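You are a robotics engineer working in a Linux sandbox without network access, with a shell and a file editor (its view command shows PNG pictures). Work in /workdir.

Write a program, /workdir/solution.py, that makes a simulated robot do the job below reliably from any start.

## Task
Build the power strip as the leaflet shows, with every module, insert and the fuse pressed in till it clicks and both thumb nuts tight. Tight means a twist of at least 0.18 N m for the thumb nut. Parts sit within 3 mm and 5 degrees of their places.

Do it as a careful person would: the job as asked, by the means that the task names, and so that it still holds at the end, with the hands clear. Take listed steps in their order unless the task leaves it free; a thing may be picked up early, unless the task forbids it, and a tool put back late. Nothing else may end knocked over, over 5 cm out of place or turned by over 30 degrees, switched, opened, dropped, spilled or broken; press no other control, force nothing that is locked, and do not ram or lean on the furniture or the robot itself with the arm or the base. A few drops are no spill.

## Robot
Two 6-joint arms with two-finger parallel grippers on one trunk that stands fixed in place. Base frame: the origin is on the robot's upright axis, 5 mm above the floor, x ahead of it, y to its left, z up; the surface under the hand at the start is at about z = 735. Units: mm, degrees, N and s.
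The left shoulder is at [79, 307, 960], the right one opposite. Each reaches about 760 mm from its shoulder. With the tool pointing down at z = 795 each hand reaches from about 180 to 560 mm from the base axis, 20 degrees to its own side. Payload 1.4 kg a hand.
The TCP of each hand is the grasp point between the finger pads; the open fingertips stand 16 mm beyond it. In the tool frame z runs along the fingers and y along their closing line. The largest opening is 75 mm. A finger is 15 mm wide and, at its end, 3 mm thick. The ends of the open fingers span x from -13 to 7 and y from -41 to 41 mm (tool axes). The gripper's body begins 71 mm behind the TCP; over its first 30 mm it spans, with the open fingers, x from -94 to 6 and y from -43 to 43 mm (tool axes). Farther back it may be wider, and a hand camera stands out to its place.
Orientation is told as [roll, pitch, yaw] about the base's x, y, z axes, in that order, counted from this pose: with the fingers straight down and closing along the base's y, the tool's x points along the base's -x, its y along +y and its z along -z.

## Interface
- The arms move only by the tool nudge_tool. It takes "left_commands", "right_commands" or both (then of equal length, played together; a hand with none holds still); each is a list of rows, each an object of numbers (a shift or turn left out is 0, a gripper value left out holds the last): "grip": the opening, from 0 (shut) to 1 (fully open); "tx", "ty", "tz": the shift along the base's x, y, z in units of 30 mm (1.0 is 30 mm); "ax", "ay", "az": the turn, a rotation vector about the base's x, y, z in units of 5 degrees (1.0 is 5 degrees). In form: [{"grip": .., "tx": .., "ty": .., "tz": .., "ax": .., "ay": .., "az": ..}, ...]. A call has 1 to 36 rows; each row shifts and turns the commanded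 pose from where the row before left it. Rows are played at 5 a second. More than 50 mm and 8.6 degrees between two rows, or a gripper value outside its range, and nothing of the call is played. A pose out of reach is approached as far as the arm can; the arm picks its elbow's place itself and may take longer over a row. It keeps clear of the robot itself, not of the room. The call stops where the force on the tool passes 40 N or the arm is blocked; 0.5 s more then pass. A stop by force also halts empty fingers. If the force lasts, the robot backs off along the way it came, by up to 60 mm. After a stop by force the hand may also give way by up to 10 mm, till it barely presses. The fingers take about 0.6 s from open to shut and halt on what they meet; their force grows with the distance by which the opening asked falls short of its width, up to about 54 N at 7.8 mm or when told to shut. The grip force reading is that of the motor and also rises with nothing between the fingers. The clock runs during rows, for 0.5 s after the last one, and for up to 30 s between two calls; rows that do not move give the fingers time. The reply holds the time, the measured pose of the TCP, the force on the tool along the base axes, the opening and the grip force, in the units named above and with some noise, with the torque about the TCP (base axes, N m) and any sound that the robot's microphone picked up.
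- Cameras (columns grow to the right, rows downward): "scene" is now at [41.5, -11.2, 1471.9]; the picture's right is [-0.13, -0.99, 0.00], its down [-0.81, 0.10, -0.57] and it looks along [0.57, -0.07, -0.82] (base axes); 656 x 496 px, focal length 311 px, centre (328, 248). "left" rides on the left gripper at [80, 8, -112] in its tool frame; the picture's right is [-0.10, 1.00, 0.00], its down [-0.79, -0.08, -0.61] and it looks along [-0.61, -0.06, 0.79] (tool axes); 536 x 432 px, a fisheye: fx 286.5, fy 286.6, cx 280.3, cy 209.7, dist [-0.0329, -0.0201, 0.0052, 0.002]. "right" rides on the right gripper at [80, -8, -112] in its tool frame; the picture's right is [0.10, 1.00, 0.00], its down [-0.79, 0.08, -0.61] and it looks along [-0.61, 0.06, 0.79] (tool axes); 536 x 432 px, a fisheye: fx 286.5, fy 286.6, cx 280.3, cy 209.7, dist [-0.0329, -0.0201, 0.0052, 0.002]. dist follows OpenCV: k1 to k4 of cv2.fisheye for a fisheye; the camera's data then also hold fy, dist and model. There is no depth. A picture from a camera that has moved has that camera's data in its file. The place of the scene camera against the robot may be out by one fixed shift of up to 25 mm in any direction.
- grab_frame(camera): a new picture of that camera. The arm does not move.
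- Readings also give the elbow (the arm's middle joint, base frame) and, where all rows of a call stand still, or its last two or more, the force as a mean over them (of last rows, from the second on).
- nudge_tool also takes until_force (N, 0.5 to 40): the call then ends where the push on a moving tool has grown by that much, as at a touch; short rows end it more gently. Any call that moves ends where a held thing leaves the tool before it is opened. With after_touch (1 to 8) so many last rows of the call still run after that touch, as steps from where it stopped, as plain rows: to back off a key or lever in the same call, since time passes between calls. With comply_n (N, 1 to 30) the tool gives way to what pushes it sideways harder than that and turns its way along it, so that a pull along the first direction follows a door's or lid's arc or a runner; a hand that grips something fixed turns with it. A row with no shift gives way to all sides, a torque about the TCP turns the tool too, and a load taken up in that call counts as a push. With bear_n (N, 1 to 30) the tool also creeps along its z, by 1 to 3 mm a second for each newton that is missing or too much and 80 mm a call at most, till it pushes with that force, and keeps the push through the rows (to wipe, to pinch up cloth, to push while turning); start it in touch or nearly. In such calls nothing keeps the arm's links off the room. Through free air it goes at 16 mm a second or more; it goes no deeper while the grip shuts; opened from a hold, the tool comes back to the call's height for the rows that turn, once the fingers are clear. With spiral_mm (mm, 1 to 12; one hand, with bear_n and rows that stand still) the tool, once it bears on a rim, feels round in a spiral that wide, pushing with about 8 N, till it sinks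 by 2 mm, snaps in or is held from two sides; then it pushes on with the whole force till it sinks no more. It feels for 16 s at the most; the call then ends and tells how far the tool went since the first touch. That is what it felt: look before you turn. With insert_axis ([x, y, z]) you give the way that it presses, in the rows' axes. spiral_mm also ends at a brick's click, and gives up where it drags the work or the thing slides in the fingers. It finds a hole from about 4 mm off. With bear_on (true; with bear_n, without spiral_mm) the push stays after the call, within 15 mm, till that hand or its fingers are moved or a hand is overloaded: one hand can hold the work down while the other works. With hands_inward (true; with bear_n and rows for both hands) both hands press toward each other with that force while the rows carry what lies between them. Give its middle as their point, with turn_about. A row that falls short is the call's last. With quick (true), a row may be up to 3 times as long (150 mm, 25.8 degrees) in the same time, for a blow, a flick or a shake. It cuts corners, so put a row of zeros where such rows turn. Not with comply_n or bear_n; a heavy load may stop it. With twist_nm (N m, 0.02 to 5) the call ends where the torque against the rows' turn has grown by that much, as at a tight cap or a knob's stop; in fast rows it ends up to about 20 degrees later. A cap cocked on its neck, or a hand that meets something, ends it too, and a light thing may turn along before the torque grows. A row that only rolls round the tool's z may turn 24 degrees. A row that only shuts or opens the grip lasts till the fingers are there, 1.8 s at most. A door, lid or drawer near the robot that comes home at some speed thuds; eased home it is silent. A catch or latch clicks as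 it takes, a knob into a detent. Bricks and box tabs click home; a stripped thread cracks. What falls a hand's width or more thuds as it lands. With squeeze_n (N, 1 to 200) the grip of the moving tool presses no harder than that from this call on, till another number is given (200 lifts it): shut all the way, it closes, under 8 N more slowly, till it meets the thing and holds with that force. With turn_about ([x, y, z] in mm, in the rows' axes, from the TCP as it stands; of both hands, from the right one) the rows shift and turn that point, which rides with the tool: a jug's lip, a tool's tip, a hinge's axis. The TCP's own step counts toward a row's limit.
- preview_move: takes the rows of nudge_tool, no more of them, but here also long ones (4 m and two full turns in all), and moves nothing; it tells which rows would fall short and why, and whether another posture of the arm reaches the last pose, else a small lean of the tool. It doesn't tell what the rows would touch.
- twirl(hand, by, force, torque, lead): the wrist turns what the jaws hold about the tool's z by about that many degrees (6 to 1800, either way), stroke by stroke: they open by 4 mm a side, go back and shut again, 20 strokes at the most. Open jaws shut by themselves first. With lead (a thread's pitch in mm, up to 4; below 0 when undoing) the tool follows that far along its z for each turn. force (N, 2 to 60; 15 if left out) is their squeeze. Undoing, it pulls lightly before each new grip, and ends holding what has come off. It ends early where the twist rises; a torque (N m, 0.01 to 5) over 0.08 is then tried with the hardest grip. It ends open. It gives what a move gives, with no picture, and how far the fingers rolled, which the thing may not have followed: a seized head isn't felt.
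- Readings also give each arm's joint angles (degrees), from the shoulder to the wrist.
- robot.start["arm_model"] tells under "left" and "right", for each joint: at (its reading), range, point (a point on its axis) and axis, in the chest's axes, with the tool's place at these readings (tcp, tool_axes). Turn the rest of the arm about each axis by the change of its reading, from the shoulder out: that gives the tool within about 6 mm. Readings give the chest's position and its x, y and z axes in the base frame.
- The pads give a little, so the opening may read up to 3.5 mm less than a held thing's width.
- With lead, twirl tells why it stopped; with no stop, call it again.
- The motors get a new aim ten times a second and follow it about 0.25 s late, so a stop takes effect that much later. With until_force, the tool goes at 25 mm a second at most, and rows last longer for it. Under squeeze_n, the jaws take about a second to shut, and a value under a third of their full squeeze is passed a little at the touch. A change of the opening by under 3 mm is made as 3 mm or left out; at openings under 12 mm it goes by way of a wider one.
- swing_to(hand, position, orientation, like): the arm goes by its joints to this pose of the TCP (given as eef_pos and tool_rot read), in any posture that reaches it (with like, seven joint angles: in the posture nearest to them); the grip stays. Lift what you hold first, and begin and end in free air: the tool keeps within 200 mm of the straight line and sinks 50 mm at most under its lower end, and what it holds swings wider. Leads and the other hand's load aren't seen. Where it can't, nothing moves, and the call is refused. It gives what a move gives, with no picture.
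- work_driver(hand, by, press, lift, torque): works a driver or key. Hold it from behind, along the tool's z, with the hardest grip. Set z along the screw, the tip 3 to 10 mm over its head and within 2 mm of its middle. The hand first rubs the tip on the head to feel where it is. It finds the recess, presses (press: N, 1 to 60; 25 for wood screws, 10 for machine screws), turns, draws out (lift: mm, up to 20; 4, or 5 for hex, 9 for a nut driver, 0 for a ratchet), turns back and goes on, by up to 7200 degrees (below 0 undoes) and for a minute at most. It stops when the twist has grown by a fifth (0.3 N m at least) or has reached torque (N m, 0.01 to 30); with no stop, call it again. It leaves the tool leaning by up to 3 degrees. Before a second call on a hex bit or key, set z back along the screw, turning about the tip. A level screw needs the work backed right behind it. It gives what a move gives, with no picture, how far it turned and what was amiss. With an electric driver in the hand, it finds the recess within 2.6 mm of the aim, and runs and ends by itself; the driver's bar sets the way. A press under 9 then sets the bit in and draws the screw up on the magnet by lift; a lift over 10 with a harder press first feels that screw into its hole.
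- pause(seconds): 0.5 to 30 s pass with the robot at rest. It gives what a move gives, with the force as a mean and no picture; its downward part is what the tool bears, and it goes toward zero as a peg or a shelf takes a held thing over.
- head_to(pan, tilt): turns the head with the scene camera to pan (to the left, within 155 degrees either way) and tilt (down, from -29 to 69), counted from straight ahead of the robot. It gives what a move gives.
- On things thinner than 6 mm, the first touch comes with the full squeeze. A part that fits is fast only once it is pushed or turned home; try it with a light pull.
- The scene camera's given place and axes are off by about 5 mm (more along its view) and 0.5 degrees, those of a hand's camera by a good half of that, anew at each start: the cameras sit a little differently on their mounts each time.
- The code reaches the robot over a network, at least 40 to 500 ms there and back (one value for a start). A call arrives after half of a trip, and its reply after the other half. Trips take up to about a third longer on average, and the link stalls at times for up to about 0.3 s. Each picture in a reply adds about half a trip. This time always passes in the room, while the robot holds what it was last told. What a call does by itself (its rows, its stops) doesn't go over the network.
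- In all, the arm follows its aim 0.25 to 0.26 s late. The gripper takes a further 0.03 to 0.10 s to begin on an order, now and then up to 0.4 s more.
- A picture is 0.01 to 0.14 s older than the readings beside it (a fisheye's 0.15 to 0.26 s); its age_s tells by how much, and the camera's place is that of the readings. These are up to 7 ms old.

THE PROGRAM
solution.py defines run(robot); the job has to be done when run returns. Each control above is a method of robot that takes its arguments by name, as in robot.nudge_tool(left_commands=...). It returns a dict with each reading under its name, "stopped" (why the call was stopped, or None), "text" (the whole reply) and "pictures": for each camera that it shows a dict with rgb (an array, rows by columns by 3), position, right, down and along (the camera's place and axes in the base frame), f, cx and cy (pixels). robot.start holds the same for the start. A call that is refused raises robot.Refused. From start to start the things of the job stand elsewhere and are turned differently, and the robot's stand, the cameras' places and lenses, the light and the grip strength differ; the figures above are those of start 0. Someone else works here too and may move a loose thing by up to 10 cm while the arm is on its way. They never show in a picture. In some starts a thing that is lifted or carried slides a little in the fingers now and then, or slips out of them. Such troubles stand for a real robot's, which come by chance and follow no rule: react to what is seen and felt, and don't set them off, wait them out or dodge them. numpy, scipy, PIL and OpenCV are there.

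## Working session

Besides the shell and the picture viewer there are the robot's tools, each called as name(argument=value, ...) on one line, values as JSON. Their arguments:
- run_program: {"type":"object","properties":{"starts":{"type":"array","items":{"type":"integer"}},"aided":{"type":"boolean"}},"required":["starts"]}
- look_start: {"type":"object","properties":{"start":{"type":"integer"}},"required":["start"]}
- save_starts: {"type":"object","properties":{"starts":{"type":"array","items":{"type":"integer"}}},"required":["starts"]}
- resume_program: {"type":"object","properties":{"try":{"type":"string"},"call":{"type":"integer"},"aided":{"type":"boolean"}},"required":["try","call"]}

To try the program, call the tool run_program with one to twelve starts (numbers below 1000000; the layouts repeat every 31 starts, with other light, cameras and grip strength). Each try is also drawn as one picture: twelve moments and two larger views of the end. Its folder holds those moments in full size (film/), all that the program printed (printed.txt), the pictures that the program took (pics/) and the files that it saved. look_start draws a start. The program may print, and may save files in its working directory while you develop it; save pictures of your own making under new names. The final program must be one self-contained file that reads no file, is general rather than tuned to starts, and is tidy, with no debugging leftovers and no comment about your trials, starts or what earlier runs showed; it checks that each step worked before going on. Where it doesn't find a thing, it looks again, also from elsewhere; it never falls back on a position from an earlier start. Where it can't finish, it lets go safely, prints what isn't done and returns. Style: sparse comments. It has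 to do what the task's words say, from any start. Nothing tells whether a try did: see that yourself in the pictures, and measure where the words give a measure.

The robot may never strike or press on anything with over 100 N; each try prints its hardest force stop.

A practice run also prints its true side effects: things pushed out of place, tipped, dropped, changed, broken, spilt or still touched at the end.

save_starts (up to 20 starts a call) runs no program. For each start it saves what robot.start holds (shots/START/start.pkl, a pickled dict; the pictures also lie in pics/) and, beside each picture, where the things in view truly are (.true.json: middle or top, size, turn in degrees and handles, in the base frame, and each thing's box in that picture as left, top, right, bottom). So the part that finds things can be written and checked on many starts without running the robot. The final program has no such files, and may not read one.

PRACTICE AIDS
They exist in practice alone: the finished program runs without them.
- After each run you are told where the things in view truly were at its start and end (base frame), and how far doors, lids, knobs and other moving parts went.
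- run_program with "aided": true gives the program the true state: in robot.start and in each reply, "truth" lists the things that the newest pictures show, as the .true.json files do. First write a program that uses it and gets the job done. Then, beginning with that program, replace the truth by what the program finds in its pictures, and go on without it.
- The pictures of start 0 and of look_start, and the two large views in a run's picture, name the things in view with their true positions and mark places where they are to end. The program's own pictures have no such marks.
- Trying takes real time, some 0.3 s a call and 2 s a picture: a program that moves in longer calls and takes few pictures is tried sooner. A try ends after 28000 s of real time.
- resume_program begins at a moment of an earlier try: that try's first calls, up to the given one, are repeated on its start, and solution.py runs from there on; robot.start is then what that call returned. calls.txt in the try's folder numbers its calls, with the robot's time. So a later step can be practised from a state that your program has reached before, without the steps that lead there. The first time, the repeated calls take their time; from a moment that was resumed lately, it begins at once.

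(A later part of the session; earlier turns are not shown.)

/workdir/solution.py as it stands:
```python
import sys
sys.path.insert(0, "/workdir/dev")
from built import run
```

```bash
cd /workdir && cp dev/sol_v1.py solution.py && cat src/g_find.py src/j_scout.py
```

```text
# ---------------------------------------------------------------- finding things

# Ranges of hue, saturation and brightness, with the table as white of brightness 1.
ANY_HUE = (-999, 999)
DARK, PALE = (ANY_HUE, (-1, 0.4), (-1, 0.56)), (ANY_HUE, (-1, 0.2), (0.55, 9))
LOOKS = {
    "channel": DARK, "fuse module": DARK, "nut": DARK, "charger": (ANY_HUE, (-1, 0.3), (0.36, 0.76)),
    "white module": PALE, "cover": PALE, "red module": ((-35, 20), (0.45, 2), (0.25, 9)),
    "data module": ((10, 75), (0.12, 0.55), (0.5, 9)), "end block": ((85, 180), (0.22, 2), (0.15, 9)),
    "blue insert": ((190, 250), (0.38, 2), (0.3, 9)), "yellow insert": ((30, 70), (0.55, 2), (0.45, 9)),
    "fuse": ((0, 40), (0.5, 2), (0.5, 9)),
}
FAINT = {"white module": 0.1, "data module": 0.1, "charger": -0.35}    # these can look much like the table around them
CELL = 2.5
GRID = np.stack(np.meshgrid(np.arange(120, 900, CELL), np.arange(-750, 750, CELL), 0, indexing="ij"), -1)[:, :, 0]


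def blur(image, sigma):
    return cv2.GaussianBlur(np.asarray(image, np.float32), (0, 0), sigma)


def opened(mask, width):
    """The part of a mask on the grid that is at least so wide."""
    disc = cv2.getStructuringElement(cv2.MORPH_ELLIPSE, (int(width / CELL) | 1,) * 2)
    return cv2.morphologyEx(mask.astype(np.uint8), cv2.MORPH_OPEN, disc) > 0


class Search:
    """Looks in one view for things that are not yet known."""

    def __init__(self, belief, view):
        self.belief, self.view = belief, view
        belief.orient(view)
        self.pixels = np.stack(np.meshgrid(*(np.arange(n) for n in view.rgb.shape[1::-1])), -1)
        spots, grey = view.on_plane(self.pixels, belief.table), view.tones[..., 0]
        usable = view.shows(self.pixels, 2) & ~self.covered(view.screens, 9)
        near = usable & (norm(spots[..., :2] - [430, 0], axis=-1) < (700 if view.arm else 260))
        near = near if near.any() else usable.copy()
        near &= grey > 0.6 * np.percentile(grey[near], 95)
        low, high = np.percentile(grey[near], (40, 75))
        tint = blur(view.rgb, 0.7) / np.median(view.rgb[near & (grey >= low) & (grey <= high)], axis=0)
        rough = blur(np.hypot(*np.gradient(np.log(grey + 10))), 0.8)
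        calm = rough < 1.2 * np.percentile(rough[near], 30) + 0.017
        plain = (usable & calm & (np.ptp(tint, axis=-1) < 0.12) & (np.abs(tint[..., 1] - 0.95) < 0.33))[..., None]
        spread = 30 if view.arm else 12
        tint *= (blur(plain, spread)[..., None] + 0.01) / (blur(tint * plain, spread) + 0.01)
        self.hsv = cv2.cvtColor(tint.astype(np.float32), cv2.COLOR_RGB2HSV)
        self.usable, self.plain = usable, plain[..., 0]

    def covered(self, bodies, swell=3):
        """The pixels that show these bodies."""
        coarse = self.pixels[::2, ::2] + 0.5
        owner = cast(bodies, self.view.eye, self.view.rays(coarse).reshape(-1, 3))[3].reshape(coarse.shape[:2])
        mask = cv2.resize((owner >= 0).astype(np.uint8), self.pixels.shape[1::-1], interpolation=cv2.INTER_NEAREST)
        return cv2.dilate(mask, np.ones((swell, swell), np.uint8)) > 0

    def flat(self, image, height):
        """An image laid onto the grid, so high above the table."""
        uv = self.view.project(GRID + (self.belief.table + height) * UP)
        return sample(np.asarray(image, np.float32), uv) * self.view.shows(uv, 1)

    def likeness(self, kind):
        """For each pixel, from 0 to 1, how well it suits a kind of part."""
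        low, high = np.array(LOOKS[kind], np.float32).T
        hsv = self.hsv.copy()
        hsv[..., 0] = (hsv[..., 0] + 60) % 360 - 60
        within = np.clip(np.minimum(hsv - low, high - hsv) / [10, 0.08, 0.06] + 0.5, 0, 1).prod(-1)
        return within * (1 - self.plain * (LOOKS[kind] is PALE))

    def leads(self, kind, most=5):
        """Likely places (x, y, yaw, score) for a kind of part, the best first."""
        self.belief.orient(self.view)
        length, width, height = extent(kind) * self.belief.scale
        long = length > 100
        level, free = min(height, width) / 2 - 12 * (kind == "channel"), self.usable & ~self.covered(self.belief.bodies(), 5)
        image, seen, plain = (self.flat(mask * free, level) for mask in (self.likeness(kind), 1, self.plain))
        if kind in FAINT:
            image = 0.5 * image + 0.5 * seen * ~opened((plain > 0.5) | (seen < 0.5), 24)
        if long:
            u, v = np.mgrid[-90:91, -90:91] * CELL
            yaws, responses = np.arange(0, 180, 3), []
            for c, s in zip(np.cos(np.radians(yaws)), np.sin(np.radians(yaws))):
                outside = np.maximum(np.abs(c * u + s * v) - length / 2, np.abs(c * v - s * u) - width / 2 - 3)
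                core, ring = (outside < 0) & (outside > -20), (outside > 4) & (outside < 16)
                responses.append(cv2.filter2D(image, -1, core / core.sum() - ring / ring.sum()))
            response, yaw = np.max(responses, 0), yaws[np.argmax(responses, 0)]
        else:
            sigma = 0.5 * (length * width * height) ** (1 / 3) / CELL
            (xx, xy), (_, yy) = (np.gradient(slope) for slope in np.gradient(blur(image, sigma) * -sigma ** 2))
            response, yaw = (xx + yy) / 2 - np.hypot((xx - yy) / 2, xy), 0 * xx
            response *= np.clip(5 * (blur(plain, 22) + 0.02) / (blur(seen, 22) + 0.03) - 0.5, 0, 1)
        middle = self.belief.pose(self.belief.parts[0])[:2, 3] if self.belief.parts else (430, 0)
        away = norm(GRID[..., :2] - middle, axis=-1)
        response /= 1 + ((away / 400) ** 2 if long else (away / 680) ** 6)
        response *= np.hypot(GRID[..., 0] - 60, np.abs(GRID[..., 1]) - 300) < 790
        peaks = (response == ndimage.maximum_filter(response, int(width / CELL) + 4)) & (response > 0.05)
        found = np.c_[GRID[peaks][:, :2], yaw[peaks], response[peaks]]
        return found[np.argsort(-found[:, 3])[:most]]

    def best_fit(self, body, others, poses, span=0):
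        """Tries a body at all these poses, each slid by up to span; gives the fit that explains most edges."""
        prior = stiffness([8, 8, 0.5, 0.3, 0.3, 15] if self.view.arm else [15, 15, 4, 0.2, 0.2, 5])
        if span:
            swept = sorted((sweep(self.view, body.at(pose), span, others) for pose in poses), key=lambda found: -found[1])
            poses = [pose for pose, _ in swept[:4]]
        return max((refine(self.view, body.at(pose), prior, others) for pose in poses), key=lambda fit: fit.merit)

    def match(self, kind, poses, span=0):
        """The best fit of a part at one of these poses or their lookalikes, with its colouring."""
        belief = self.belief
        body, others = Body(SHAPES[kind], None, belief.scale), belief.bodies()
        poses = lookalikes(kind, belief.scale, self.best_fit(body, others, poses, span).pose)
        fit = self.best_fit(body, others, [resting(kind, belief.scale, pose, belief.table) for pose in poses])
        fit.colour = self.colouring(kind, fit.pose, others) if fit.share > 0.5 else 0
        return fit

    def identify(self, kind, lead, rest):
        """The best fit of a part that lies near a lead in this way."""
        length, width, _ = extent(kind)
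        if length > 100:
            ways = [shift(x, 0, 0) @ turn(2, yaw) for x in (-44, 0, 44) for yaw in (-2, 0, 2)]
        else:
            lopsided = kind == "data module" or kind in ROUND and abs(rest[2, 2]) < 0.9
            ways = turn(2, range(0, 360 if lopsided else 1 if kind in ROUND else 180, 12))
        span = 5 + width / 3 + 12 * (kind in FAINT)
        return self.match(kind, shift(*lead[:2], self.belief.table) @ turn(2, lead[2]) @ ways @ rest, span)

    def rummage(self, kind, place):
        """The best fit of a part that has fallen near a place and may lie askew on other things."""
        belief, view, dark = self.belief, self.view, LOOKS[kind] is DARK
        body, others = Body(SHAPES[kind], None, belief.scale), belief.bodies()
        fellows = [other for other in others if other.solids is body.solids]
        level = max(12, 200 - cast(others, np.r_[place[:2], belief.table + 200], -UP[None])[0][0])
        span = 45 if kind == "nut" else 33
        if not dark and kind not in FAINT:
            blobs = blur(self.flat(self.likeness(kind) * self.usable * ~self.covered(fellows), level + 10), 3)
            blobs /= 1 + (norm(GRID[..., :2] - place[:2], axis=-1) / 110) ** 4
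            place, span = GRID.reshape(-1, 3)[blobs.argmax()], extent(kind).max() / 2
        poses = shift(*place[:2], belief.table + level) @ tumbles(kind, belief.scale)
        swept = sorted((sweep(view, body.at(pose), span) for pose in poses), key=lambda found: -found[1])
        swept = [pose for pose, _ in swept if not belief.occupied(middle_of(kind, belief.scale, pose))][:30] or poses[:1]
        prior = stiffness(2 * LEANING)
        fit, start = max(((refine(view, body.at(pose), prior, others), pose) for pose in swept), key=lambda pair: pair[0].merit)
        for hop in np.random.default_rng(0).normal(0, 0.6 * LEANING, (20, 6)):
            fit = max(fit, refine(view, body.at(moved(fit.pose, hop)), prior, others, anchor=start), key=lambda fit: fit.merit)
        fit.colour = 1 if dark or kind in FAINT else self.colouring(kind, fit.pose, fellows)
        return fit

    def convinces(self, kind, fit, least):
        """Whether a fit has this share of its edges and the right colour, and no other module's face fits there better."""
        corners = apply(fit.pose, Body(SHAPES[kind], None, self.belief.scale).corners())
        gloss = {"cover": 0.12, "fuse module": max(fit.colour - 0.76, 0)}.get(kind, 0)    # mirroring hides some edges
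        if fit.share < least - gloss or fit.colour < FAINT.get(kind, 0.3):
            return False
        for other in set(MODULES) - {kind} if kind in MODULES and fit.pose[2, 2] > 0.9 else ():
            rival = self.match(other, [fit.pose])
            if rival.share - fit.share > 0.1 * (fit.colour - rival.colour) + 0.3 * (1 - rival.count / fit.count):
                return False
        return self.view.shows(self.view.project(corners)).mean() > 0.85

    def colouring(self, kind, pose, others):
        """How much more a part's colour shows inside its outline than just around it."""
        body = Body(SHAPES[kind][:1 if kind == "fuse" else None], pose, self.belief.scale)
        free, like = self.usable & ~self.covered(others), self.likeness(kind)
        inside = self.covered([body], 1)
        away = ndimage.distance_transform_edt(~inside)
        inner, outer = like[inside & free], like[(away > 2) & (away < 7) & free]
        return inner.sum() / (len(inner) + 1) - outer.sum() / (len(outer) + 1)

    def leaflet(self, channel):
        """The pose of the leaflet, which stands somewhere behind the channel."""
        yaw = wrap(bearing(channel[:3, 0]) + 90, 180) - 90
        poses = [shift(channel[:3, 3]) @ turn(2, yaw) @ shift(x, y, 0) @ turn(2, skew) @ turn(0, LEAFLET_LEAN)
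                 for x in (-120, 0, 120) for y in (100, 220) for skew in range(-20, 21, 4)]
        return self.best_fit(Body(SHAPES["leaflet"], None), self.belief.bodies(), poses, 65)

    def ground(self):
        """The cells of the grid that this view shows as bare table, as something unknown, and at all."""
        away = GRID + self.belief.table * UP - self.view.eye
        shown = (self.flat(self.usable, 0) > 0.9) & (norm(away[..., :2], axis=-1) < -1.5 * away[..., 2])
        free = shown & (self.flat(self.covered(self.belief.bodies(), 11), 0) < 0.1)
        bare = opened((self.flat(self.plain, 0) > 0.5) | ~free, 12)
        return free & bare, free & ~bare, shown


# ---------------------------------------------------------------- surveying the table

KIT = {"cover": 1, "fuse module": 1, "white module": 2, "red module": 1, "charger": 1, "data module": 1,
       "end block": 2, "fuse": 1, "blue insert": 1, "yellow insert": 1, "nut": 2}


class Scout(Rig):
    """Finds the channel, the parts and what else lies about, and finds them again when they have moved."""

    def survey(self):
        belief = self.belief
        search = self.find_channel()
        leaflet = search.leaflet(belief.pose(self.channel)).pose
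        belief.put(Part("leaflet"), None, raised(leaflet, belief.table - leaflet[2, 3]), 3 * LYING)
        belief.measure(search.view, belief.parts[-1], 0.5)
        for arm in self.arms:
            self.calibrate(arm)
        searches = [self.overview()]
        belief.measure(searches[0].view, self.channel, 0.6)
        for kind, count in KIT.items():
            with contextlib.suppress(Trouble):
                while len(self.known(kind)) < count:
                    self.seek(kind, searches)
        belief.orient(searches[0].view)
        bare, strange, shown = np.any([search.ground() for search in searches], axis=0)
        unfit = ~bare & (strange | ~shown)
        feet = [apply(body.pose, body.bounds() * np.array([1, 0, 0]))[:, :2] for body in belief.bodies()]
        sides = ConvexHull(np.concatenate(feet)).equations
        among = (GRID[..., :2] @ sides[:, :2].T + sides[:, 2]).max(-1) < 15    # only between the parts is there table for sure
        self.ground[:] = np.where(among & ~opened(unfit, 7), Relief.BARE, Relief.VOID)
        self.ground[opened(unfit & ~opened(unfit, 110), 12)] = Relief.CLUTTER

    def known(self, kind):
        return [part for part in self.belief.parts if part.kind == kind]

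    def clutter(self, place, radius):
        """The cells so near a place that are taken to hold something that isn't part of the kit."""
        return (self.ground == Relief.CLUTTER) & (norm(GRID[..., :2] - place[:2], axis=-1) < radius)

    def overview(self, pan=0):
        for arm in self.arms:
            self.park(arm)
        self.robot.head_to(pan=pan, tilt=55)
        return Search(self.belief, self.picture())

    def find_channel(self):
        belief = self.belief
        for pan in (0, 20, -20):
            search = self.overview(pan)
            for lead in search.leads("channel"):
                fit = search.identify("channel", lead, np.eye(4))
                belief.put(self.channel, None, resting("channel", 1, fit.pose, belief.table), 5 * LYING)
                if fit.colour > 0.3 and belief.measure(search.view, self.channel, 0.65).good:
                    return search
                belief.forget(self.channel)
        raise Trouble("the channel isn't in sight")

    def check_channel(self):
        """Follows the channel if it has been moved."""
        belief, search = self.belief, self.overview()
        if not belief.measure(search.view, self.channel, 0.6).good:
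            body, others = belief.assembly(self.channel)
            poses = [shift(x, y, 0) @ body.pose @ turn(2, yaw)
                     for x in (-80, 0, 80) for y in (-80, 0, 80) for yaw in range(-30, 31, 3)]
            fit = search.best_fit(body, others, poses, 45)
            if fit.share > 0.55:
                belief.put(self.channel, None, resting("channel", 1, fit.pose, belief.table), LYING)

    def calibrate(self, arm):
        """Learns an arm's flaws by looking at the whole channel, then at its nearer half, from several sides."""
        tried, found = [], 0
        for attempt in range(16):
            channel = self.belief.pose(self.channel)
            along = np.linspace(-190 if found < 3 else 0, 190, 7) * np.sign(channel[1, 0]) * arm.side
            with contextlib.suppress(Trouble):
                view = self.peer(apply(channel, np.outer(along, [1, 0, 0])), 330 - 15 * found, tried, [arm], OPEN - 8 * found)
                self.belief.measure(view, Part("fingers", np.eye(4), arm), 0.7)
                if self.belief.anchor(view, self.channel, 0.72).good:
                    found += 1
                    if found < 3:
                        self.belief.review(view, self.channel)
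                elif (attempt - found) % 3 == 1:
                    self.check_channel()
            if found == 7:
                return
        if found < 4:
            raise Trouble(f"the {arm.name} hand doesn't see the channel")

    def peer(self, points, distance, tried, arms=None, gap=OPEN, directions=(-UP,)):
        """Takes a picture of some points with the hand that has the best view."""
        ways = [(*self.viewpoint(arm, points, distance, tried, directions), arm) for arm in arms or self.arms]
        tool, cost, arm = min(ways, key=lambda way: way[1] + 0.5 * (way[2] in self.parked))
        if cost == np.inf:
            raise Trouble(f"no hand can look at {np.round(np.mean(points, axis=0))}")
        tried.append(tool)
        self.travel(arm, tool, gap=gap, rest=4)
        return self.picture(arm)

    def guesses(self, kind, searches):
        """Where a part may be: at the leads from the head's camera, or else anywhere round the channel."""
        for pan in (0, 25, -25):
            scene = searches[0] if searches and not searches[0].view.arm and not pan else self.overview(pan)
            leads = scene.leads(kind, 4 if pan else 6)
            seen = [any(search.view.arm and norm(search.view.eye[:2] - lead[:2]) < 100 for search in searches) for lead in leads]
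            yield from leads[np.argsort(seen, kind="stable")][:2 if pan else 4]
        middle = self.belief.pose(self.channel)[1, 3] / 2
        yield from ((x, middle + y, 90) for y in range(-550, 551, 220) for x in (240, 450, 660))

    def lookouts(self, kind, searches):
        """Where to look for a part: twice where it was last had or glimpsed, once at each guess."""
        def trace():
            if kind in self.traces:
                yield from [np.r_[self.traces[kind][:2], 90]] * 2
                del self.traces[kind]

        yield from trace()
        for guess in self.guesses(kind, searches):
            yield guess
            yield from trace()

    def seek(self, kind, searches):
        """Looks about till it has found one more part of a kind."""
        count, tried = len(self.known(kind)), []
        for x, y, yaw, *_ in self.lookouts(kind, searches):
            spine = np.outer(np.linspace(-0.5, 0.5, 7), [extent(kind)[0], 0, 0])
            points = apply(shift(x, y, self.belief.table + 15) @ turn(2, yaw), spine)
            with contextlib.suppress(Trouble):
                view = self.peer(points, 310 if kind == "cover" else 250, tried)
                self.belief.anchor(view, self.channel)
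                searches.append(self.notice(view, kind, np.array([x, y, yaw, 0])))
            if len(self.known(kind)) > count:
                return
            del tried[:-1]
        self.fallen.add(kind)
        raise Trouble(f"the {kind} isn't to be found")

    def notice(self, view, wanted, hunch):
        """Takes note of the missing parts that a view shows.

        The wanted kind is also tried at a hunch, and on all its faces; but any box would pass for a lying module."""
        belief, search = self.belief, Search(self.belief, view)
        for kind, count in KIT.items():
            for lead in [*search.leads(kind, 3), *[hunch] * (kind == wanted)] if len(self.known(kind)) < count else ():
                if len(self.known(kind)) == count or norm(np.r_[lead[:2], belief.table] - view.eye) > 400:
                    continue
                ways = rests(kind, belief.scale)
                fit = search.identify(kind, lead, ways.pop(int(extent(kind).argmax() == 2)))
                may_lie = kind not in MODULES or kind in self.fallen and self.clutter(lead, 12).sum() < 30
                if kind == wanted and fit.share < 0.85 and may_lie:
                    rivals = [search.identify(kind, lead, rest) for rest in ways]
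                    fit = max([fit] + [rival for rival in rivals if rival.share > fit.share + 0.08], key=lambda fit: fit.merit)
                if search.convinces(kind, fit, 0.77 if kind == wanted else 0.82):
                    part = Part(kind, unsure=fit.pose[2, 2] < 0.9 or kind in self.fallen)
                    belief.put(part, None, resting(kind, belief.scale, fit.pose, belief.table), LYING)
                    belief.measure(view, part, 0.6)
                    self.traces.pop(kind, None)
                elif kind == wanted and fit.count > 20 and search.convinces(kind, fit, 0.62):
                    self.traces[kind] = fit.pose[:3, 3]
        if wanted in self.fallen and len(self.known(wanted)) < KIT[wanted]:
            fit = search.rummage(wanted, hunch)
            if fit.count > 20 and search.convinces(wanted, fit, 0.78):
                belief.put(Part(wanted, unsure=True), None, fit.pose, LEANING)
                belief.measure(view, belief.parts[-1], 0.6)
        return search

    def lose(self, part):
        pose = self.belief.pose(part)
        if part.carrier or pose[2, 2] < 0.9:
            self.fallen.add(part.kind)
        self.traces[part.kind] = pose[:3, 3]
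        self.belief.forget(part)

    def confirm(self, view, part):
        """Makes sure that a loose part lies as it is thought to, or else forgets it."""
        belief = self.belief
        belief.anchor(view, self.channel)
        good = belief.verify(view, part).good
        part.unsure &= part.kind != "cover" and belief.review(view, part) < 4
        if not good and not belief.verify(view, part).good:
            self.lose(part)
            raise Trouble(f"the {part.kind} isn't where it should be")

    def inspect(self, part):
        """Looks at a part from its ends till it is clear which way round it lies."""
        tried, pose = [], self.belief.pose(part)
        axis = pose[:3, 2 if abs(pose[2, 2]) < 0.9 else 0]
        directions = unit([axis - 1.1 * UP, -axis - 1.1 * UP])
        while part.unsure and len(tried) < 3:
            self.confirm(self.peer([middle_of(part.kind, self.belief.scale, pose)], 200, tried, directions=directions), part)
            directions = unit([-np.sign(tried[-1][:3, :3] @ SIGHT @ axis) * axis - 1.1 * UP])
        part.unsure = False
```

```bash
cd /workdir && cat dev/harness.py dev/rm.py dev/drop.py dev/pp.py dev/lib.py; ls runs | tail -20; cat runs/058_start155/printed.txt
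```

```text
# ======================= dev harness
import pickle, time, traceback, os, sys
np.set_printoptions(precision=2,suppress=True,linewidth=200)
KIND={'module channel':'channel','strip cover':'cover','charger module':'charger','thumb nut':'nut','fuse carrier':'fuse'}
LOGF=None; VIEWS=[]; TRUTH=[]
def fmt(x):
    if isinstance(x,(np.ndarray,list,tuple)): return '['+' '.join(fmt(v) for v in x)+']'
    if isinstance(x,(float,np.floating)): return '%.1f'%x
    if isinstance(x,Part): return x.kind
    if isinstance(x,Arm): return x.name
    return str(x)
def log(*a):
    global LOGF
    LOGF=LOGF or open('log.txt','w'); print(*map(fmt,a),file=LOGF,flush=True)
class Proxy:
    def __init__(s,r,n=0): s.r=r; s.n=n; s.start=r.start; s.Refused=r.Refused; s.c=s.t=s.cs=0
    def __getattr__(s,k):
        def f(**kw):
            if time.time()-T0>LIMIT: raise RuntimeError('time limit')
            s.n+=1; c=time.process_time()-s.c; out=getattr(s.r,k)(**kw); s.c=time.process_time()
            rows=len(kw.get('left_commands',kw.get('right_commands',[]))); dt=out.get('t',s.t)-s.t; s.cs+=c
            if 't' in out:
                if s.t and dt-s.cs>rows/5+3.5: log('   !call',s.n,'slow',dt,'rows',rows,'cpu',s.cs)
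                s.t=out['t']; s.cs=0
            if out.get('truth'): TRUTH[:]=out['truth']
            x={k:v for k,v in out.items() if v and not k.startswith(('left_','right_','chest','head','left joints','right joints')) and k not in('t','text','truth','pictures','stops so far') and not k.startswith('stopped in')}
            if x: log('   !call',s.n,k,x)
            return out
        return f
def flush_view():
    if VIEWS:
        pickle.dump(MOVES,open('moves.pkl','wb'))
        n,pic,view,ms,gap=VIEWS.pop(); os.makedirs('v',exist_ok=True)
        pickle.dump(dict(pic={**pic,'rgb':cv2.imencode('.png',np.asarray(pic['rgb']))[1]},ms=ms,gap=gap),open(f'v/{n}.pkl','wb'))
_measure=Belief.measure
def measure(self,view,part,*a,**k):
    self.orient(view); P0=inv(view.pose)@self.pose(part); f=_measure(self,view,part,*a,**k)
    if f.expected and VIEWS and VIEWS[0][2] is view:
        self.orient(view); VIEWS[0][3].append((part.kind,self.pose(part),self.scale,view.pose,view.arm and self.tool(view.arm)[0],[(p.kind,self.pose(p)) for p in self.parts if p is not part]))
        log('     see',VIEWS[0][0],part.kind,'%.2f'%f.share,int(f.count),fmt(offset(P0,inv(view.pose)@self.pose(part))[:3]),'' if f.good else 'BAD')
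    return f
Belief.measure=measure
_vinit=View.__init__
def vinit(self,picture,arm=None):
    _vinit(self,picture,arm)
    if ROBOT: flush_view(); VIEWS.append((ROBOT.n,{**picture,"arm":arm and (arm.name,arm.q,arm.aim)},self,[],arm and arm.gap))
View.__init__=vinit; ROBOT=None
def traced(cls,name,before=None,after=None):
    if not hasattr(cls,name): return
    f=getattr(cls,name)
    def g(self,*a,**k):
        n=ROBOT.n if ROBOT else 0
        if before and ROBOT: log(ROBOT.n,name,*before(self,*a,**k))
        out=f(self,*a,**k)
        if after and ROBOT: log('  ',ROBOT.n,name,f'({ROBOT.n-n})',*after(self,out,*a,**k))
        return out
    setattr(cls,name,g)
_play=Arm.play; MOVES=[]
def play(self,*a,**k):
    q0=self.q; _play(self,*a,**k); MOVES.append((ROBOT.n,self.side,sys._getframe(2).f_code.co_name if sys._getframe(1).f_code.co_name=='follow' else sys._getframe(1).f_code.co_name,q0,self.q,self.aim,self.reply[self.name+'_force'],self.reply[self.name+'_ft_torque'],self.gap))
Arm.play=play
def lean(T): return angle(-T[:3,2],UP)*np.sign(-T[2,0] or 1)
traced(Rig,'settle',after=lambda s,o,arm,tool,tol,frame=np.eye(4),*a,**k:[offset(tool@frame,s.tool(arm)@frame)])
traced(Handling,'take',before=lambda s,p,m:[p,m.arm,'at',s.belief.pose(p)[:3,3],'w',m.width,'lean',lean(s.belief.pose(p)@m.grasp),'->',lean(m.target@m.grasp),m.target[:3,3],'final' if m.final else 'stage',m.cost],
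   after=lambda s,o,p,m:['gap',m.arm.gap,'inhand',offset(np.eye(4),p.local@m.grasp)])
def truth_near(p):
    if TRUTH: t=min(TRUTH,key=lambda t:norm(np.array(t['centre'])-p)); return {k:v for k,v in t.items() if k!='size'}
def checkpoint(job,name):
    job.robot=None; pickle.dump(MOVES,open('moves.pkl','wb'))
    for a in job.arms: a.robot=None; a.reply={k:v for k,v in a.reply.items() if k not in('pictures','truth')}
    pickle.dump((job,ROBOT.n),open(f'c{ROBOT.n}.pkl','wb')); log('== CHECKPOINT',ROBOT.n,name,'%.0fs'%(time.time()-T0),'cpu %.0f'%time.process_time()); job.robot=ROBOT
    for a in job.arms: a.robot=ROBOT
def begin(robot,cls,state=None):
    global ROBOT,T0
    ROBOT=Proxy(robot); T0=time.time()
    if not state: pickle.dump({**robot.start,'pictures':{k:{**p,'rgb':None} for k,p in robot.start['pictures'].items()}},open('start.pkl','wb')); return cls(ROBOT)
    state=[s for s in state.split(',') if s.split('/')[0].split('_')[1]==os.getcwd().split('_')[-1]] or [state]
    job,ROBOT.n=pickle.load(open(f'/workdir/runs/{state[0]}.pkl','rb')); job.robot=ROBOT; job.__class__=cls
    for a in job.arms: a.robot=ROBOT
    return job
def rel(job,part,goal): return offset(np.eye(4),inv(goal)@job.belief.pose(part))
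traced(Assembly,'lower',after=lambda s,o,seat,p,g,d:[rel(s,p,s.home(seat,g))[:3]])
traced(Assembly,'press',after=lambda s,o,p,g,f,*y:['F%.0f'%f,rel(s,p,g)[:3]])
traced(Assembly,'wring',after=lambda s,o,seat,arm,p:[o,'idle',np.median(seat.twists or 0)*100,'now',arm.twist*100,'turns',seat.turns])
traced(Assembly,'spin',after=lambda s,o,seat,arm,p:[round(arm.twist*100)])
traced(Assembly,'stroke',after=lambda s,o,seat:[o[0],len(o[1])*7.5,lean(o[1][0])])
traced(Handling,'fingertips',after=lambda s,o,*a:[float(o[0]),o[1],lean(o[2])])
traced(Handling,'draw_channel',after=lambda s,o:[o,s.belief.pose(s.channel)[:2,3]] if o else [])
traced(Handling,'lift',after=lambda s,o,p,h:[] if o else ['STUCK'])
traced(Handling,'recover',before=lambda s:[])
traced(Scout,'seek',before=lambda s,k,a:[k])
def tr(job,p):
    c=middle_of(p.kind,job.belief.scale,job.belief.pose(p)); t=truth_near(c)
    return [t['name'],np.array(t['centre'])-c,t['tilt']] if t else []
traced(Assembly,'admit',after=lambda s,o,seat:[rel(s,seat.part,s.home(seat,s.belief.pose(seat.part)))[2],*tr(s,seat.part)[1:]])
traced(Assembly,'gauge',after=lambda s,o,*a:[float(o)])
_id=Search.identify
def identify(self,kind,lead,rest):
    f=_id(self,kind,lead,rest); c=middle_of(kind,self.belief.scale,f.pose); t=truth_near(c)
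    if ROBOT: print(ROBOT.n,kind,'%.2f %.2f %.2f n%d rest%.0f'%(lead[3],f.share,f.colour,f.expected,angle(rest[2,:3],UP)),fmt(c),t and (t['name'],round(norm(np.array(t['centre'])-c))),file=open('ident.txt','a'))
    return f
Search.identify=identify
_tinit=Trouble.__init__
def tinit(self,*a): _tinit(self,*a); log('TROUBLE',ROBOT.n,*a)
Trouble.__init__=tinit
def survey(job):
    job.survey(); B=job.belief; log('survey table',B.table,'scale',B.scale*1000,'missing',[k for k,n in KIT.items() if len(job.known(k))<n]); job.overview()
    for p in B.parts[2:]:
        t=tr(job,p)
        if t and (norm(t[1])>12 or p.kind.split()[-1][:4] not in t[0]): log('  ??',p,B.pose(p)[:3,3],*t)
    checkpoint(job,'survey')
def whole(robot,state=None,upto=15):
    job=begin(robot,Assembly,state)
    try:
        if not state: survey(job)
        for seat in job.seats[:upto]:
            if not seat.done: job.persist(job.install,seat,ATTEMPTS); checkpoint(job,seat.kind)
        if upto>14: job.persist(job.tighten,job.seats[-2],ATTEMPTS)
    except Exception: log(traceback.format_exc())
    global LIMIT; LIMIT+=600
    try: checkpoint(job,'end'); job.withdraw()
    except Exception: log(traceback.format_exc())
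    flush_view(); log('END',ROBOT.n,'%.0fs'%(time.time()-T0),'undone',[s.kind for s in job.seats[:upto] if not s.done])
ATTEMPTS=7; LIMIT=5000
import sys; sys.path.insert(0,'/workdir/dev')
from dr import *
ims=[]
for i,(s,c,n,kind,job,v,t,T) in enumerate(scenes()):
    if i%3!=int(sys.argv[1]) or not T or (len(sys.argv)>2 and not re.search(sys.argv[2],kind)): continue
    B=job.belief; t0=time.time(); S=Search(B,v); f=S.rummage(kind,t)
    print(s,n,kind,S.convinces(kind,f,0.8),'share %.2f n %.0f col %.2f'%(f.share,f.count,f.colour),'err',np.round(middle_of(kind,B.scale,f.pose)-T['centre']),'tilt',round(angle(f.pose[:3,2],UP)),T['tilt'],'h',round(T['centre'][2]-B.table),'from trace',round(norm(np.array(T['centre'][:2])-t[:2])),'%.0fs'%(time.time()-t0),flush=True)
    ims.append(overlay(v,[Body(SHAPES[kind],f.pose,B.scale)],z=2,crop=130,text=f'{s}/{n} {kind} {f.share:.2f}'))
mont(ims,5,'/tmp/a%s.png'%sys.argv[1])
def drop(job,kind,spot,rng):
    B=job.belief; part=[p for p in job.known(kind) if not p.carrier][0]
    goals=[(shift(*spot[:2],B.table+75)@turn(2,y),0) for y in rng.uniform(0,30)+np.arange(0,360,30)]
    part,target=job.fetch(kind,goals,0); arm=part.carrier
    job.travel(arm,raised(target,rng.uniform(0,30))@inv(part.local),rest=1); arm.play(gap=75,rest=4)
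    job.fallen.add(kind); job.lose(part); return part
def collect(robot):
    job=begin(robot,Assembly); survey(job); B=job.belief; rng=np.random.default_rng(int(os.getcwd().split('start')[-1])); out=[]
    kinds=list(rng.permutation(["fuse module","white module","red module","charger","data module","end block"]))[:3]+[rng.choice(['fuse','blue insert','nut'])]
    hosts=[(job.channel,-120),(job.channel,110),(job.known('cover')[0],rng.uniform(-150,150)),(job.channel,0)]
    for kind,(host,x) in zip(kinds,hosts):
        try:
            drop(job,str(kind),apply(B.pose(host),[x,rng.uniform(-45,45),0]),rng); job.recover(); checkpoint(job,'drop '+kind); c=ROBOT.n; t=job.traces[kind]; tried=[]; ns=[]
            for k in range(3):
                v=job.peer([np.r_[t[:2],B.table+25]],230,tried); B.anchor(v,job.channel); ns.append(ROBOT.n)
                out.append((kind,c,ROBOT.n,t,pickle.dumps((B.x,B.P,[p.local for p in B.parts])),list(TRUTH))); pickle.dump(out,open('drops.pkl','wb'))
        except Trouble: job.recover()
    flush_view()
def run(robot): collect(robot)
# pp.py RUN_S zoom crop|- N... : raw pictures of a real run
import sys; sys.path.insert(0,'/workdir/dev')
from lib import *
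d=rundir(sys.argv[1]); z=float(sys.argv[2]); c=None if sys.argv[3]=='-' else tuple(map(int,sys.argv[3].split(','))); ims=[]
for n in sys.argv[4:]:
    f=glob.glob(f'{d}/pics/{int(n):03d}_*.png')[0]; im=cv2.imread(f)[...,::-1]
    if 'scene' not in f: im=im[::-1,::-1]
    if c: im=im[c[1]:c[3],c[0]:c[2]]
    im=cv2.resize((255*(im/255.)**.7).astype('uint8'),None,fx=z,fy=z,interpolation=cv2.INTER_CUBIC); cv2.putText(im,n,(3,14),0,.5,(255,255,0),1); ims.append(im)
mont(ims,max(1,min(len(ims),1650//ims[0].shape[1])))
import glob,pickle,sys,time
def load(upto='z'):
    src=''.join(open(f).read() for f in sorted(glob.glob('/workdir/src/*.py')) if f.split('/')[-1][0]<=upto)
    import os; t='/tmp/_sol%d'%os.getpid(); open(t,'w').write(src); os.replace(t,'/tmp/_sol.py'); sys.path.insert(0,'/tmp')
load()
from _sol import *
np.set_printoptions(precision=2,suppress=True,linewidth=160)
def overlay(view,bodies,others=(),z=2,crop=None,text=''):
    im=cv2.resize((255*(view.rgb/255.)**0.7).astype('uint8'),None,fx=z,fy=z,interpolation=cv2.INTER_CUBIC)
    U=[]
    for b in bodies:
        o=Outline(view,b,[x for x in bodies if x is not b]+list(others))
        if len(o.points)==0: continue
        uv,ac,gap,cl=o.match(view,b.pose,2); U.append(uv)
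        for p,g,c in zip(uv,gap/o.slack*.9,cl):
            cv2.circle(im,tuple(np.round(((p+.5)*z-.5)*16).astype(int)),14,(0,255,0) if c>.3 and abs(g)<.9 else (255,0,0),-1,cv2.LINE_AA,4)
    if isinstance(crop,int):
        c=(U[0].min(0)+U[0].max(0))/2 if U else view.centre; h,w=view.rgb.shape[:2]
        x0=int(np.clip(c[0]-crop/2,0,w-crop));y0=int(np.clip(c[1]-crop/2,0,h-crop)); crop=(x0,y0,x0+crop,y0+crop)
    if crop: im=im[int(crop[1]*z):int(crop[1]*z)+int((crop[3]-crop[1])*z),int(crop[0]*z):int(crop[0]*z)+int((crop[2]-crop[0])*z)]
    if view.dist is not None: im=im[::-1,::-1]
    im=im.copy(); cv2.putText(im,text,(3,14),0,.45,(255,255,0),1)
    return im
def mont(ims,cols,out='/tmp/a.png'):
    h=max(i.shape[0] for i in ims);w=max(i.shape[1] for i in ims)
    ims=[np.pad(i,((0,h-i.shape[0]),(0,w-i.shape[1]),(0,0))) for i in ims]
    while len(ims)%cols: ims.append(ims[0]*0)
    cv2.imwrite(out,np.vstack([np.hstack(ims[i:i+cols]) for i in range(0,len(ims),cols)])[...,::-1])
def toolpose(l,h):
    T=shift(l[h+'_eef_pos']); T[:3,:3]=Rotation.from_euler('xyz',l[h+'_tool_rot'],degrees=True).as_matrix()@np.diag([-1.,1,-1]); return T
def oldlog(n):
    L=pickle.load(open(glob.glob(f'/workdir/runs/{n:03d}_*/log.pkl')[0],'rb')); return L[0] if isinstance(L,tuple) else L
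def rundir(r): r=str(r); return glob.glob(f'/workdir/runs/{int(r.split("_")[0]):03d}_start{r.split("_")[1] if "_" in r else "*"}')[0]
def getview(d,n,arms):
    D=pickle.load(open(f'{d}/v/{n}.pkl','rb')); D['pic']['rgb']=cv2.imdecode(D['pic']['rgb'],1); a=None
    if D['pic']['arm']: nm,q,aim=D['pic']['arm']; a=arms[nm=='right']; a.q,a.aim,a.gap=q,aim,D['gap']
    return View(D['pic'],a),D
def views(d): return sorted(int(f.split('/')[-1][:-4]) for f in glob.glob(d+'/v/*.pkl'))
def fresh(d):
    class R: start=pickle.load(open(d+'/start.pkl','rb'))
    return Rig(R)
def logview(run,n,arms=None):
    D=pickle.load(open(f'{rundir(run)}/v/{n}.pkl','rb')); D['pic']['rgb']=cv2.imdecode(D['pic']['rgb'],1); v=View(D['pic']); bs=[]
    if D['ms']:
        k,P,S,v.pose,tool,others=D['ms'][-1]; v.screens=[Body(finger_solids(D['gap']),tool)] if D['gap'] is not None else []; v.tool=tool
        for k,P in [(k,P)]+others:
            if k in SHAPES: bs.append(Body(SHAPES[k],P,1 if k in UNSCALED else S)); bs[-1].kind=k
    return v,bs
def state(name):
    import _sol,types
    m=types.ModuleType('built'); m.__dict__.update(_sol.__dict__); sys.modules['built']=m
    r,c=name.split('/'); return pickle.load(open(f'{rundir(r)}/c{c}.pkl','rb'))[0]
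053_start30
053_start65
053_start69
054_start26
056_start26
057_start26
058_start155
058_start156
058_start157
058_start159
058_start160
058_start161
058_start162
058_start163
058_start164
058_start165
058_start173
058_start181
059_start155
059_start160
fuse module: the fuse module isn't where it should be
fuse: the fuse doesn't sit in its place
fuse: the fuse isn't where it should be
fuse: the fuse isn't to be found
fuse: the fuse isn't to be found
fuse: the fuse isn't to be found
fuse: the fuse isn't to be found
fuse: the fuse isn't to be found
fuse: the fuse isn't to be found
fuse: the fuse isn't to be found
fuse: the fuse isn't to be found
fuse: the fuse isn't to be found
fuse: the fuse isn't to be found
Giving up: the fuse isn't to be found
Not done: fuse, blue insert, yellow insert, cover, nut, nut
```

```bash
cd /workdir && export OMP_NUM_THREADS=1; ls runs/058_start155/pics | sed -n '95,150p' | tr '\n' ' '; python3 dev/pp.py 58_155 1 - 313 318 324 348 351 && cat src/i_rig.py src/e_arm.py
```

```text
1054_left.json 1054_left.png 1056_left.json 1056_left.png 1058_left.json 1058_left.png 105_scene.json 105_scene.png 1065_scene.json 1065_scene.png 107_right.json 107_right.png 111_right.json 111_right.png 119_right.json 119_right.png 123_right.json 123_right.png 135_right.json 135_right.png 142_right.json 142_right.png 146_right.json 146_right.png 157_right.json 157_right.png 165_right.json 165_right.png 169_right.json 169_right.png 184_left.json 184_left.png 191_left.json 191_left.png 195_left.json 195_left.png 207_left.json 207_left.png 214_left.json 214_left.png 218_left.json 218_left.png 228_left.json 228_left.png 234_left.json 234_left.png 239_left.json 239_left.png 252_right.json 252_right.png 259_right.json 259_right.png 264_right.json 264_right.png 273_right.json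 273_right.png # ---------------------------------------------------------------- moving and looking

RUN_UP = np.array([0.3, 0.5, 0.6, 0.7, 0.45, 0.45])    # degrees that each joint has to slide to arrive exactly
SIGHT = unit([-0.3, 0, 1])  # where a hand's camera sees best, in the tool frame


class Rig:
    """Moves the hands and what they hold to true poses, and keeps the belief up to date."""

    def __init__(self, robot):
        self.robot, self.arms = robot, [Arm(robot, name) for name in ("left", "right")]
        self.belief, self.channel = Belief(robot.start, self.arms), Part("channel")
        self.ground, self.parked = np.full(GRID.shape[:2], Relief.CLUTTER, np.float32), set()
        self.traces = {}        # where a missing part of each kind was last had or glimpsed
        self.fallen = set()     # the kinds of which a part has slipped from the fingers
        self.banned = []        # the grasps already tried in this step

    def tool(self, arm):
        return self.belief.tool(arm)[0]

    def listen(self):
        for arm in self.arms:
            arm.clicked = False

    def clicked(self):
        return any(arm.clicked for arm in self.arms)

    def load(self, arm):
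        return next((part for part in self.belief.parts if part.carrier is arm), None)

    def boards(self, leaflet):
        """Lumps for the leaflet's board, and for those of other jobs that may stand about in line with it beyond the kit."""
        along = apply(inv(leaflet), [body.pose[:3, 3] for body in self.belief.bodies()])[:, 0]
        spans = [(-215, 215, 5), (-1500, min(*along, -520) - 130, 120), (max(*along, 520) + 130, 1500, 120)]
        return [apply(leaflet, [(x, y + up, z) for x in ends for up, z in ((0, front), (40, -40))])
                for *ends, front in spans for y in range(0, 320, 15)]

    def relief(self, *without):
        lumps = []
        for part in self.belief.parts:
            body = self.belief.body(part)
            if part.kind == "leaflet":
                lumps += self.boards(body.pose)
            elif part not in without and part.carrier not in self.arms:
                lumps += [apply(body.pose, solid.corners * body.scale) for solid in body.solids]
        return Relief(self.belief.table, self.ground, lumps)

    def bulk(self, arm, gap=OPEN):
        """Points on a hand and its load, in the tool frame."""
        points, load = HAND[:, :3] + np.outer(HAND[:, 3], [0, gap / 2, 0]), self.load(arm)
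        if load:
            lattice = [np.linspace(lo, hi, 2 + int((hi - lo) / 25)) for lo, hi in zip(*self.belief.body(load).bounds())]
            points = np.r_[points, apply(load.local, list(itertools.product(*lattice)))]
        return points

    def park(self, arm):
        if arm not in self.parked:
            self.cross(arm, inverse(arm.side, shift(250, 480 * arm.side, 980) @ turn(2, 40 * arm.side) @ DOWN))
            arm.reset_aim()
            self.parked.add(arm)

    def travel(self, arm, tool, **options):
        self.park(self.arms[arm is self.arms[0]])
        self.parked.discard(arm)
        arm.bias = 0
        if options.get("gap", OPEN) < arm.gap - 3:    # the robot keeps clear of itself by the opening that it has
            arm.play(gap=options["gap"], rest=1)
        self.cross(arm, self.belief.joints(arm, tool), **options)

    def cross(self, arm, goal, **options):
        """Takes the joints to a goal in three legs: up, across and down, as high as it takes to clear everything."""
        relief, bulk = self.relief(), self.bulk(arm, max(arm.gap, options.get("gap", 0)))

        def stations(q):
            rises = [inverse(arm.side, raised(frames(arm.side, q)[-1], height)) for height in (0, 30, 60, 100, 150)]
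            lifts = [q + lift * np.array([0, -1, fold, 0, 0, 0]) for lift in (8, 16, 26, 40) for fold in (0, 0.6)]
            return np.clip(rises + lifts, LOWEST, HIGHEST)

        def rows(a, b):
            return np.abs((b - a) / [5, 5, 5, 7, 7, 7]).max()

        def danger(a, b, wanted):
            path = np.linspace(a, b, 2 + int(2 * rows(a, b)))
            tools = frames(arm.side, path + self.belief.error(arm, path)[0])[-1]
            lack = np.clip(wanted - relief.clearance(tools, bulk), 0, wanted + 25) / 10
            return (lack ** 3).mean() * rows(a, b)

        start, goal = arm.q, np.clip(goal, LOWEST, HIGHEST)
        ups, downs = ([(rows(end, q) + danger(end, q, 0), q) for q in stations(end)] for end in (start, goal))
        best = np.inf, None
        for cost, a, b in sorted(((up + down + rows(a, b), a, b) for up, a in ups for down, b in downs), key=lambda way: way[0]):
            if cost < best[0]:
                best = min(best, (cost + danger(a, b, 20), (start, a, b, goal)), key=lambda way: way[0])
        legs = [np.linspace(a, b, 1 + int(rows(a, b) + 0.99))[:-1] for a, b in zip(best[1], best[1][1:])]
        arm.follow(np.concatenate([[start], np.concatenate(legs)[1:], [goal]]), **options)

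    def glide(self, arm, tool, stride=8, **options):
        """Goes straight to a true tool pose."""
        here = self.tool(arm)
        arm.follow(np.array([self.belief.joints(arm, pose) for pose in (here, *line(here, tool, stride))]), **options)

    def run_up(self, arm, tools):
        """Aims that lead along true tool poses, after three that set all the joints sliding, which makes them exact."""
        first, next_ = (self.belief.joints(arm, tool) for tool in tools[:5:4])
        run, lag = np.copysign([RUN_UP, drag(arm.side, first)], next_ - first)
        path = np.array([self.belief.joints(arm, tool, lag) for tool in tools]) + arm.bias
        return np.r_[path[0] + [-run - lag, -run - lag, lag - run], path + lag]

    def correct(self, arm, tool):
        """Learns to aim better from how the tool has missed a pose."""
        miss = self.belief.joints(arm, tool) - self.belief.joints(arm, self.tool(arm))
        arm.bias = arm.bias + miss * (0.35 if np.any(arm.bias) else 0.7)

    def settle(self, arm, tool, tolerances, frame, tries, back=UP):
        """Comes down onto a pose, again till a frame on the tool is within these tolerances."""
        for _ in range(tries):
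            if (np.abs(offset(self.tool(arm) @ frame, tool @ frame)) < tolerances).all():
                break
            arm.play(self.run_up(arm, shift(np.outer(range(16, -1, -4), back)) @ tool))
            self.correct(arm, tool)

    def bear(self, arm, tools, point, forces):
        """Aims at one true tool pose after the other while it pushes at a point of the tool."""
        aims = [arm.aim]
        for tool, force in zip(tools, np.broadcast_to(forces, (len(tools), 3))):
            ahead = strain(arm.side, inverse(arm.side, tool), point, force)
            ahead += np.clip(3 * ahead, *np.outer([-1, 1], drag(arm.side, arm.q)))
            aim = self.belief.joints(arm, tool, ahead) + ahead
            aims += list(np.linspace(aims[-1], aim, 3 + int(np.abs((aim - aims[-1]) / [1.5, 1.5, 1.5, 9, 9, 1.5]).max()))[1:])
        arm.play(aims[1:])

    def picture(self, arm=None):
        camera = arm.name if arm else "scene"
        view = View(self.robot.grab_frame(camera=camera)["pictures"][camera], arm)
        if arm:
            self.belief.age(arm)
        return view

    def viewpoint(self, arm, points, distance, tried=(), directions=(-UP,)):
        """A tool pose that views some points along one of these directions, unlike those already tried; and its cost."""
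        tools = np.array([turn(2, yaw) @ turn(1, tilt) @ turn(0, roll) @ DOWN for yaw in range(-180, 180, 15)
                          for tilt in range(-60, 41, 10) for roll in (-20, 0, 20)])
        middle = np.mean(points, axis=0)
        tools = shift(middle) @ tools @ shift(-self.belief.mounts[arm][:3, 3] - distance * SIGHT)
        q, rays = inverse(arm.side, tools), (points - middle) @ tools[:, :3, :3] + distance * SIGHT
        hidden = (np.abs(rays[..., :2] / rays[..., 2:] + [0.28, 0]) > [0.3, 0.75]).any(-1).mean(1)
        cost = 8 * (1 - (tools[:, :3, :3] @ SIGHT @ np.transpose(directions)).max(1)) + 3 * hidden
        cost += 6 * (off_trunk(np.linspace(middle, middle - distance * tools[:, :3, :3] @ SIGHT, 15, axis=1)) < 15)
        cost += (np.abs(q - arm.q).max(1) + np.abs(q[:, 4:]).sum(1)) / 300
        cost += pinch(np.minimum(room_of(q), room_of(self.belief.readings(arm, q))), 1, 6)
        cost += pinch(q[:, 2], 0, 90) + pinch(self.relief().clearance(tools, self.bulk(arm)), 5, 30)
        for other in tried:
            cost += 2 * np.exp(np.einsum("iab,ab->i", tools[:, :3, :3], other[:3, :3]) - 3) ** 3
        return tools[cost.argmin()], cost.min()


# ---------------------------------------------------------------- arms

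LINKS = [((0, 0, 0), 2), ((20, 0, 0), 1), ((0, 0, 264), 1), ((-60, 0, 245), 1), ((0, 0, 74), 0), ((0, 0, 0), 2)]
TCP = np.array([44, 0, 166.4])
LOWEST, HIGHEST = np.array([-125, -75, 22, -88, -87, -117]), np.array([125, 110, 174, 88, 87, 117])
SPRING = np.radians([80, 80, 80, 10, 10, 10])   # N m per degree between a joint and its aim
MASSES = [(1.5, (0, 0, 130)), (1.0, (-50, 0, 120)), (0.45, (0, 0, 55)), (0.35, (0, 0, 5)), (0.6, (5, 0, 70))]
DOWN = np.diag([-1.0, 1, -1, 1])
OPEN = 75.0
BERTH = 13.0    # how far a hand keeps off the trunk; the robot wants more in some postures


def shoulder(side):
    return np.array([60.0, 300 * side, 960])


def frames(side, q):
    """The frames of the base, the six links and the tool."""
    chain = [shift(shoulder(side))]
    for (link, axis), a in zip(LINKS, np.transpose(q)):
        chain.append(chain[-1] @ shift(link) @ turn(axis, a))
    return chain + [chain[-1] @ shift(TCP)]


def room_of(q):
    """By how many degrees joint angles keep off the joints' ends."""
    return np.minimum(q - LOWEST, HIGHEST - q).min(-1)


def inverse(side, T):
    """Joint angles for one tool pose or many."""
    R = T[..., :3, :3]
    w = T[..., :3, 3] - R @ TCP - shoulder(side)
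    swing = np.arctan2(w[..., 1], w[..., 0])
    c, s = np.cos(swing)[..., None], np.sin(swing)[..., None]
    out, left = c * R[..., 0, :] + s * R[..., 1, :], c * R[..., 1, :] - s * R[..., 0, :]
    pitch = np.arctan2(out[..., 2], R[..., 2, 2]) % (2 * np.pi)
    r, z = np.hypot(w[..., 0], w[..., 1]) - 20 - 74 * np.sin(pitch), w[..., 2] - 74 * np.cos(pitch)
    upper, fore = 264, np.hypot(60, 245)
    cosine = (r * r + z * z - upper ** 2 - fore ** 2) / (2 * upper * fore)
    bend = np.arccos(np.clip(cosine, -1, 1))
    lift = np.arctan2(r, z) - np.arctan2(fore * np.sin(bend), upper + fore * np.cos(bend))
    elbow = bend + np.arctan2(60, 245)
    return np.degrees(np.stack([swing, lift, elbow, pitch - lift - elbow, np.arcsin(np.clip(-left[..., 2], -1, 1)),
                                np.arctan2(left[..., 0], left[..., 1])], -1))


def jacobian(side, q, point):
    """The step of a point, given in the tool frame, for one degree of each joint."""
    chain = frames(side, q)
    point = chain[-1][..., :3, :] @ np.r_[point, 1]
    columns = [(np.radians(np.cross(frame[..., :3, axis], point - frame[..., :3, 3])), frame[..., :3, axis])
               for frame, (_, axis) in zip(chain[1:], LINKS)]
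    return np.stack([np.concatenate(column, -1) for column in columns], -1)


def strain(side, q, point, force):
    """How far the joints' aims have to lie beyond q to exert a force at a point of the tool."""
    return np.degrees(force) / 1000 @ jacobian(side, q, point)[..., :3, :] / SPRING


def weight(side, q):
    """The torque of gravity on each joint."""
    chain = frames(side, q)[1:]
    spots = [(mass, frame[..., :3, :] @ np.r_[spot, 1]) for (mass, spot), frame in zip(MASSES, chain[1:])]
    levers = [sum(mass * (spot - frame[..., :3, 3]) for mass, spot in spots[max(i - 1, 0):]) for i, frame in enumerate(chain)]
    moments = [np.cross(lever, frame[..., :3, axis])[..., 2] for lever, frame, (_, axis) in zip(levers, chain, LINKS)]
    return np.stack(moments, -1) / 102


def drag(side, q):
    """The degrees by which friction keeps each joint behind its aim."""
    return np.array([0.21, 0.15, 0.15, 0.33, 0.38, 0.34]) + np.repeat([0.066, 0.3], 3) * np.abs(weight(side, q))


def line(A, B, stride):
    """Poses from A (left out) to B, about so many millimetres apart."""
    step = offset(A, B)
    n = int(np.ceil(max(norm(step[:3]), 4 * norm(step[3:]), 1e-3) / stride))
    return [moved(A, step * (i + 1) / n) for i in range(n)]


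class Trouble(Exception):
    """Something has failed that another attempt may put right."""


class Arm:
    """Moves one arm in terms of its own readings, making up for the friction in its joints."""

    def __init__(self, robot, name):
        self.robot, self.name, self.side = robot, name, 1 if name == "left" else -1
        self.clicked, self.bias, self.berth = False, 0, BERTH
        self.read(robot.start)
        self.aim = self.q

    def read(self, reply):
        pose = shift(reply[self.name + "_eef_pos"])
        pose[:3, :3] = Rotation.from_euler("xyz", reply[self.name + "_tool_rot"], degrees=True).as_matrix()
        self.reply, self.pose = reply, pose @ DOWN
        self.q, self.gap = inverse(self.side, self.pose), reply[self.name + "_finger_gap"]
        self.force, self.twist = np.array(reply[self.name + "_force"]), reply[self.name + "_ft_torque"][2]
        self.clicked |= any(sound in str(reply.get("heard")) for sound in ("snap", "click"))

    def play(self, aims=(), gap=None, rest=0, **options):
        """Sends the joints' aims, one to a row."""
        rows = []
        for aim in np.clip(np.reshape(aims, (-1, 6)), LOWEST, HIGHEST):
            for n in itertools.count(1):
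                poses = frames(self.side, np.linspace(self.aim, aim, n + 1))[-1]
                poses[:, :3, 3] = poses[:, :3, 3].round(1)   # the robot takes shifts in tenths of a millimetre
                steps = np.array([offset(a, b) for a, b in zip(poses, poses[1:])])
                if norm(steps[:, :3], axis=1).max() < 48 and norm(steps[:, 3:], axis=1).max() < 8.4:
                    break
            rows += [dict(zip(("tx", "ty", "tz", "ax", "ay", "az"), map(float, step / [30, 30, 30, 5, 5, 5])))
                     for step in steps]
            self.aim = aim
        rows += [{} for _ in range(rest)]
        if gap is not None:
            rows[0]["grip"] = float(np.clip(gap / OPEN, 0, 1))
        for first in range(0, len(rows), 36):
            try:
                self.read(self.robot.nudge_tool(**{self.name + "_commands": rows[first:first + 36]}, **options))
                complaint = self.reply["stopped"] or [self.reply[key] for key in self.reply if "out of reach" in key]
            except self.robot.Refused as refusal:
                complaint = f"refused: {refusal}"
            if complaint:
                self.berth += 4 * ("robot's body" in str(complaint))
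                self.reset_aim()
                raise Trouble(f"the {self.name} arm stopped short: {complaint}")

    def reset_aim(self):
        """After a stop the robot's aim is unknown; a swing to where the hand is makes it known again."""
        pose = {"position": self.reply[self.name + "_eef_pos"], "orientation": self.reply[self.name + "_tool_rot"]}
        self.aim = self.q
        with contextlib.suppress(self.robot.Refused):
            self.read(self.robot.swing_to(hand=self.name, **pose))

    def follow(self, path, **options):
        """Goes along joint angles, of which the first are the present ones, with each aim ahead by its joint's drag."""
        self.play(path[1:] + drag(self.side, path[1:]) * np.tanh(25 * len(path) * np.diff(path, axis=0)), **options)

    def relax(self):
        self.play(np.linspace(self.aim, self.q, 4)[1:])
```

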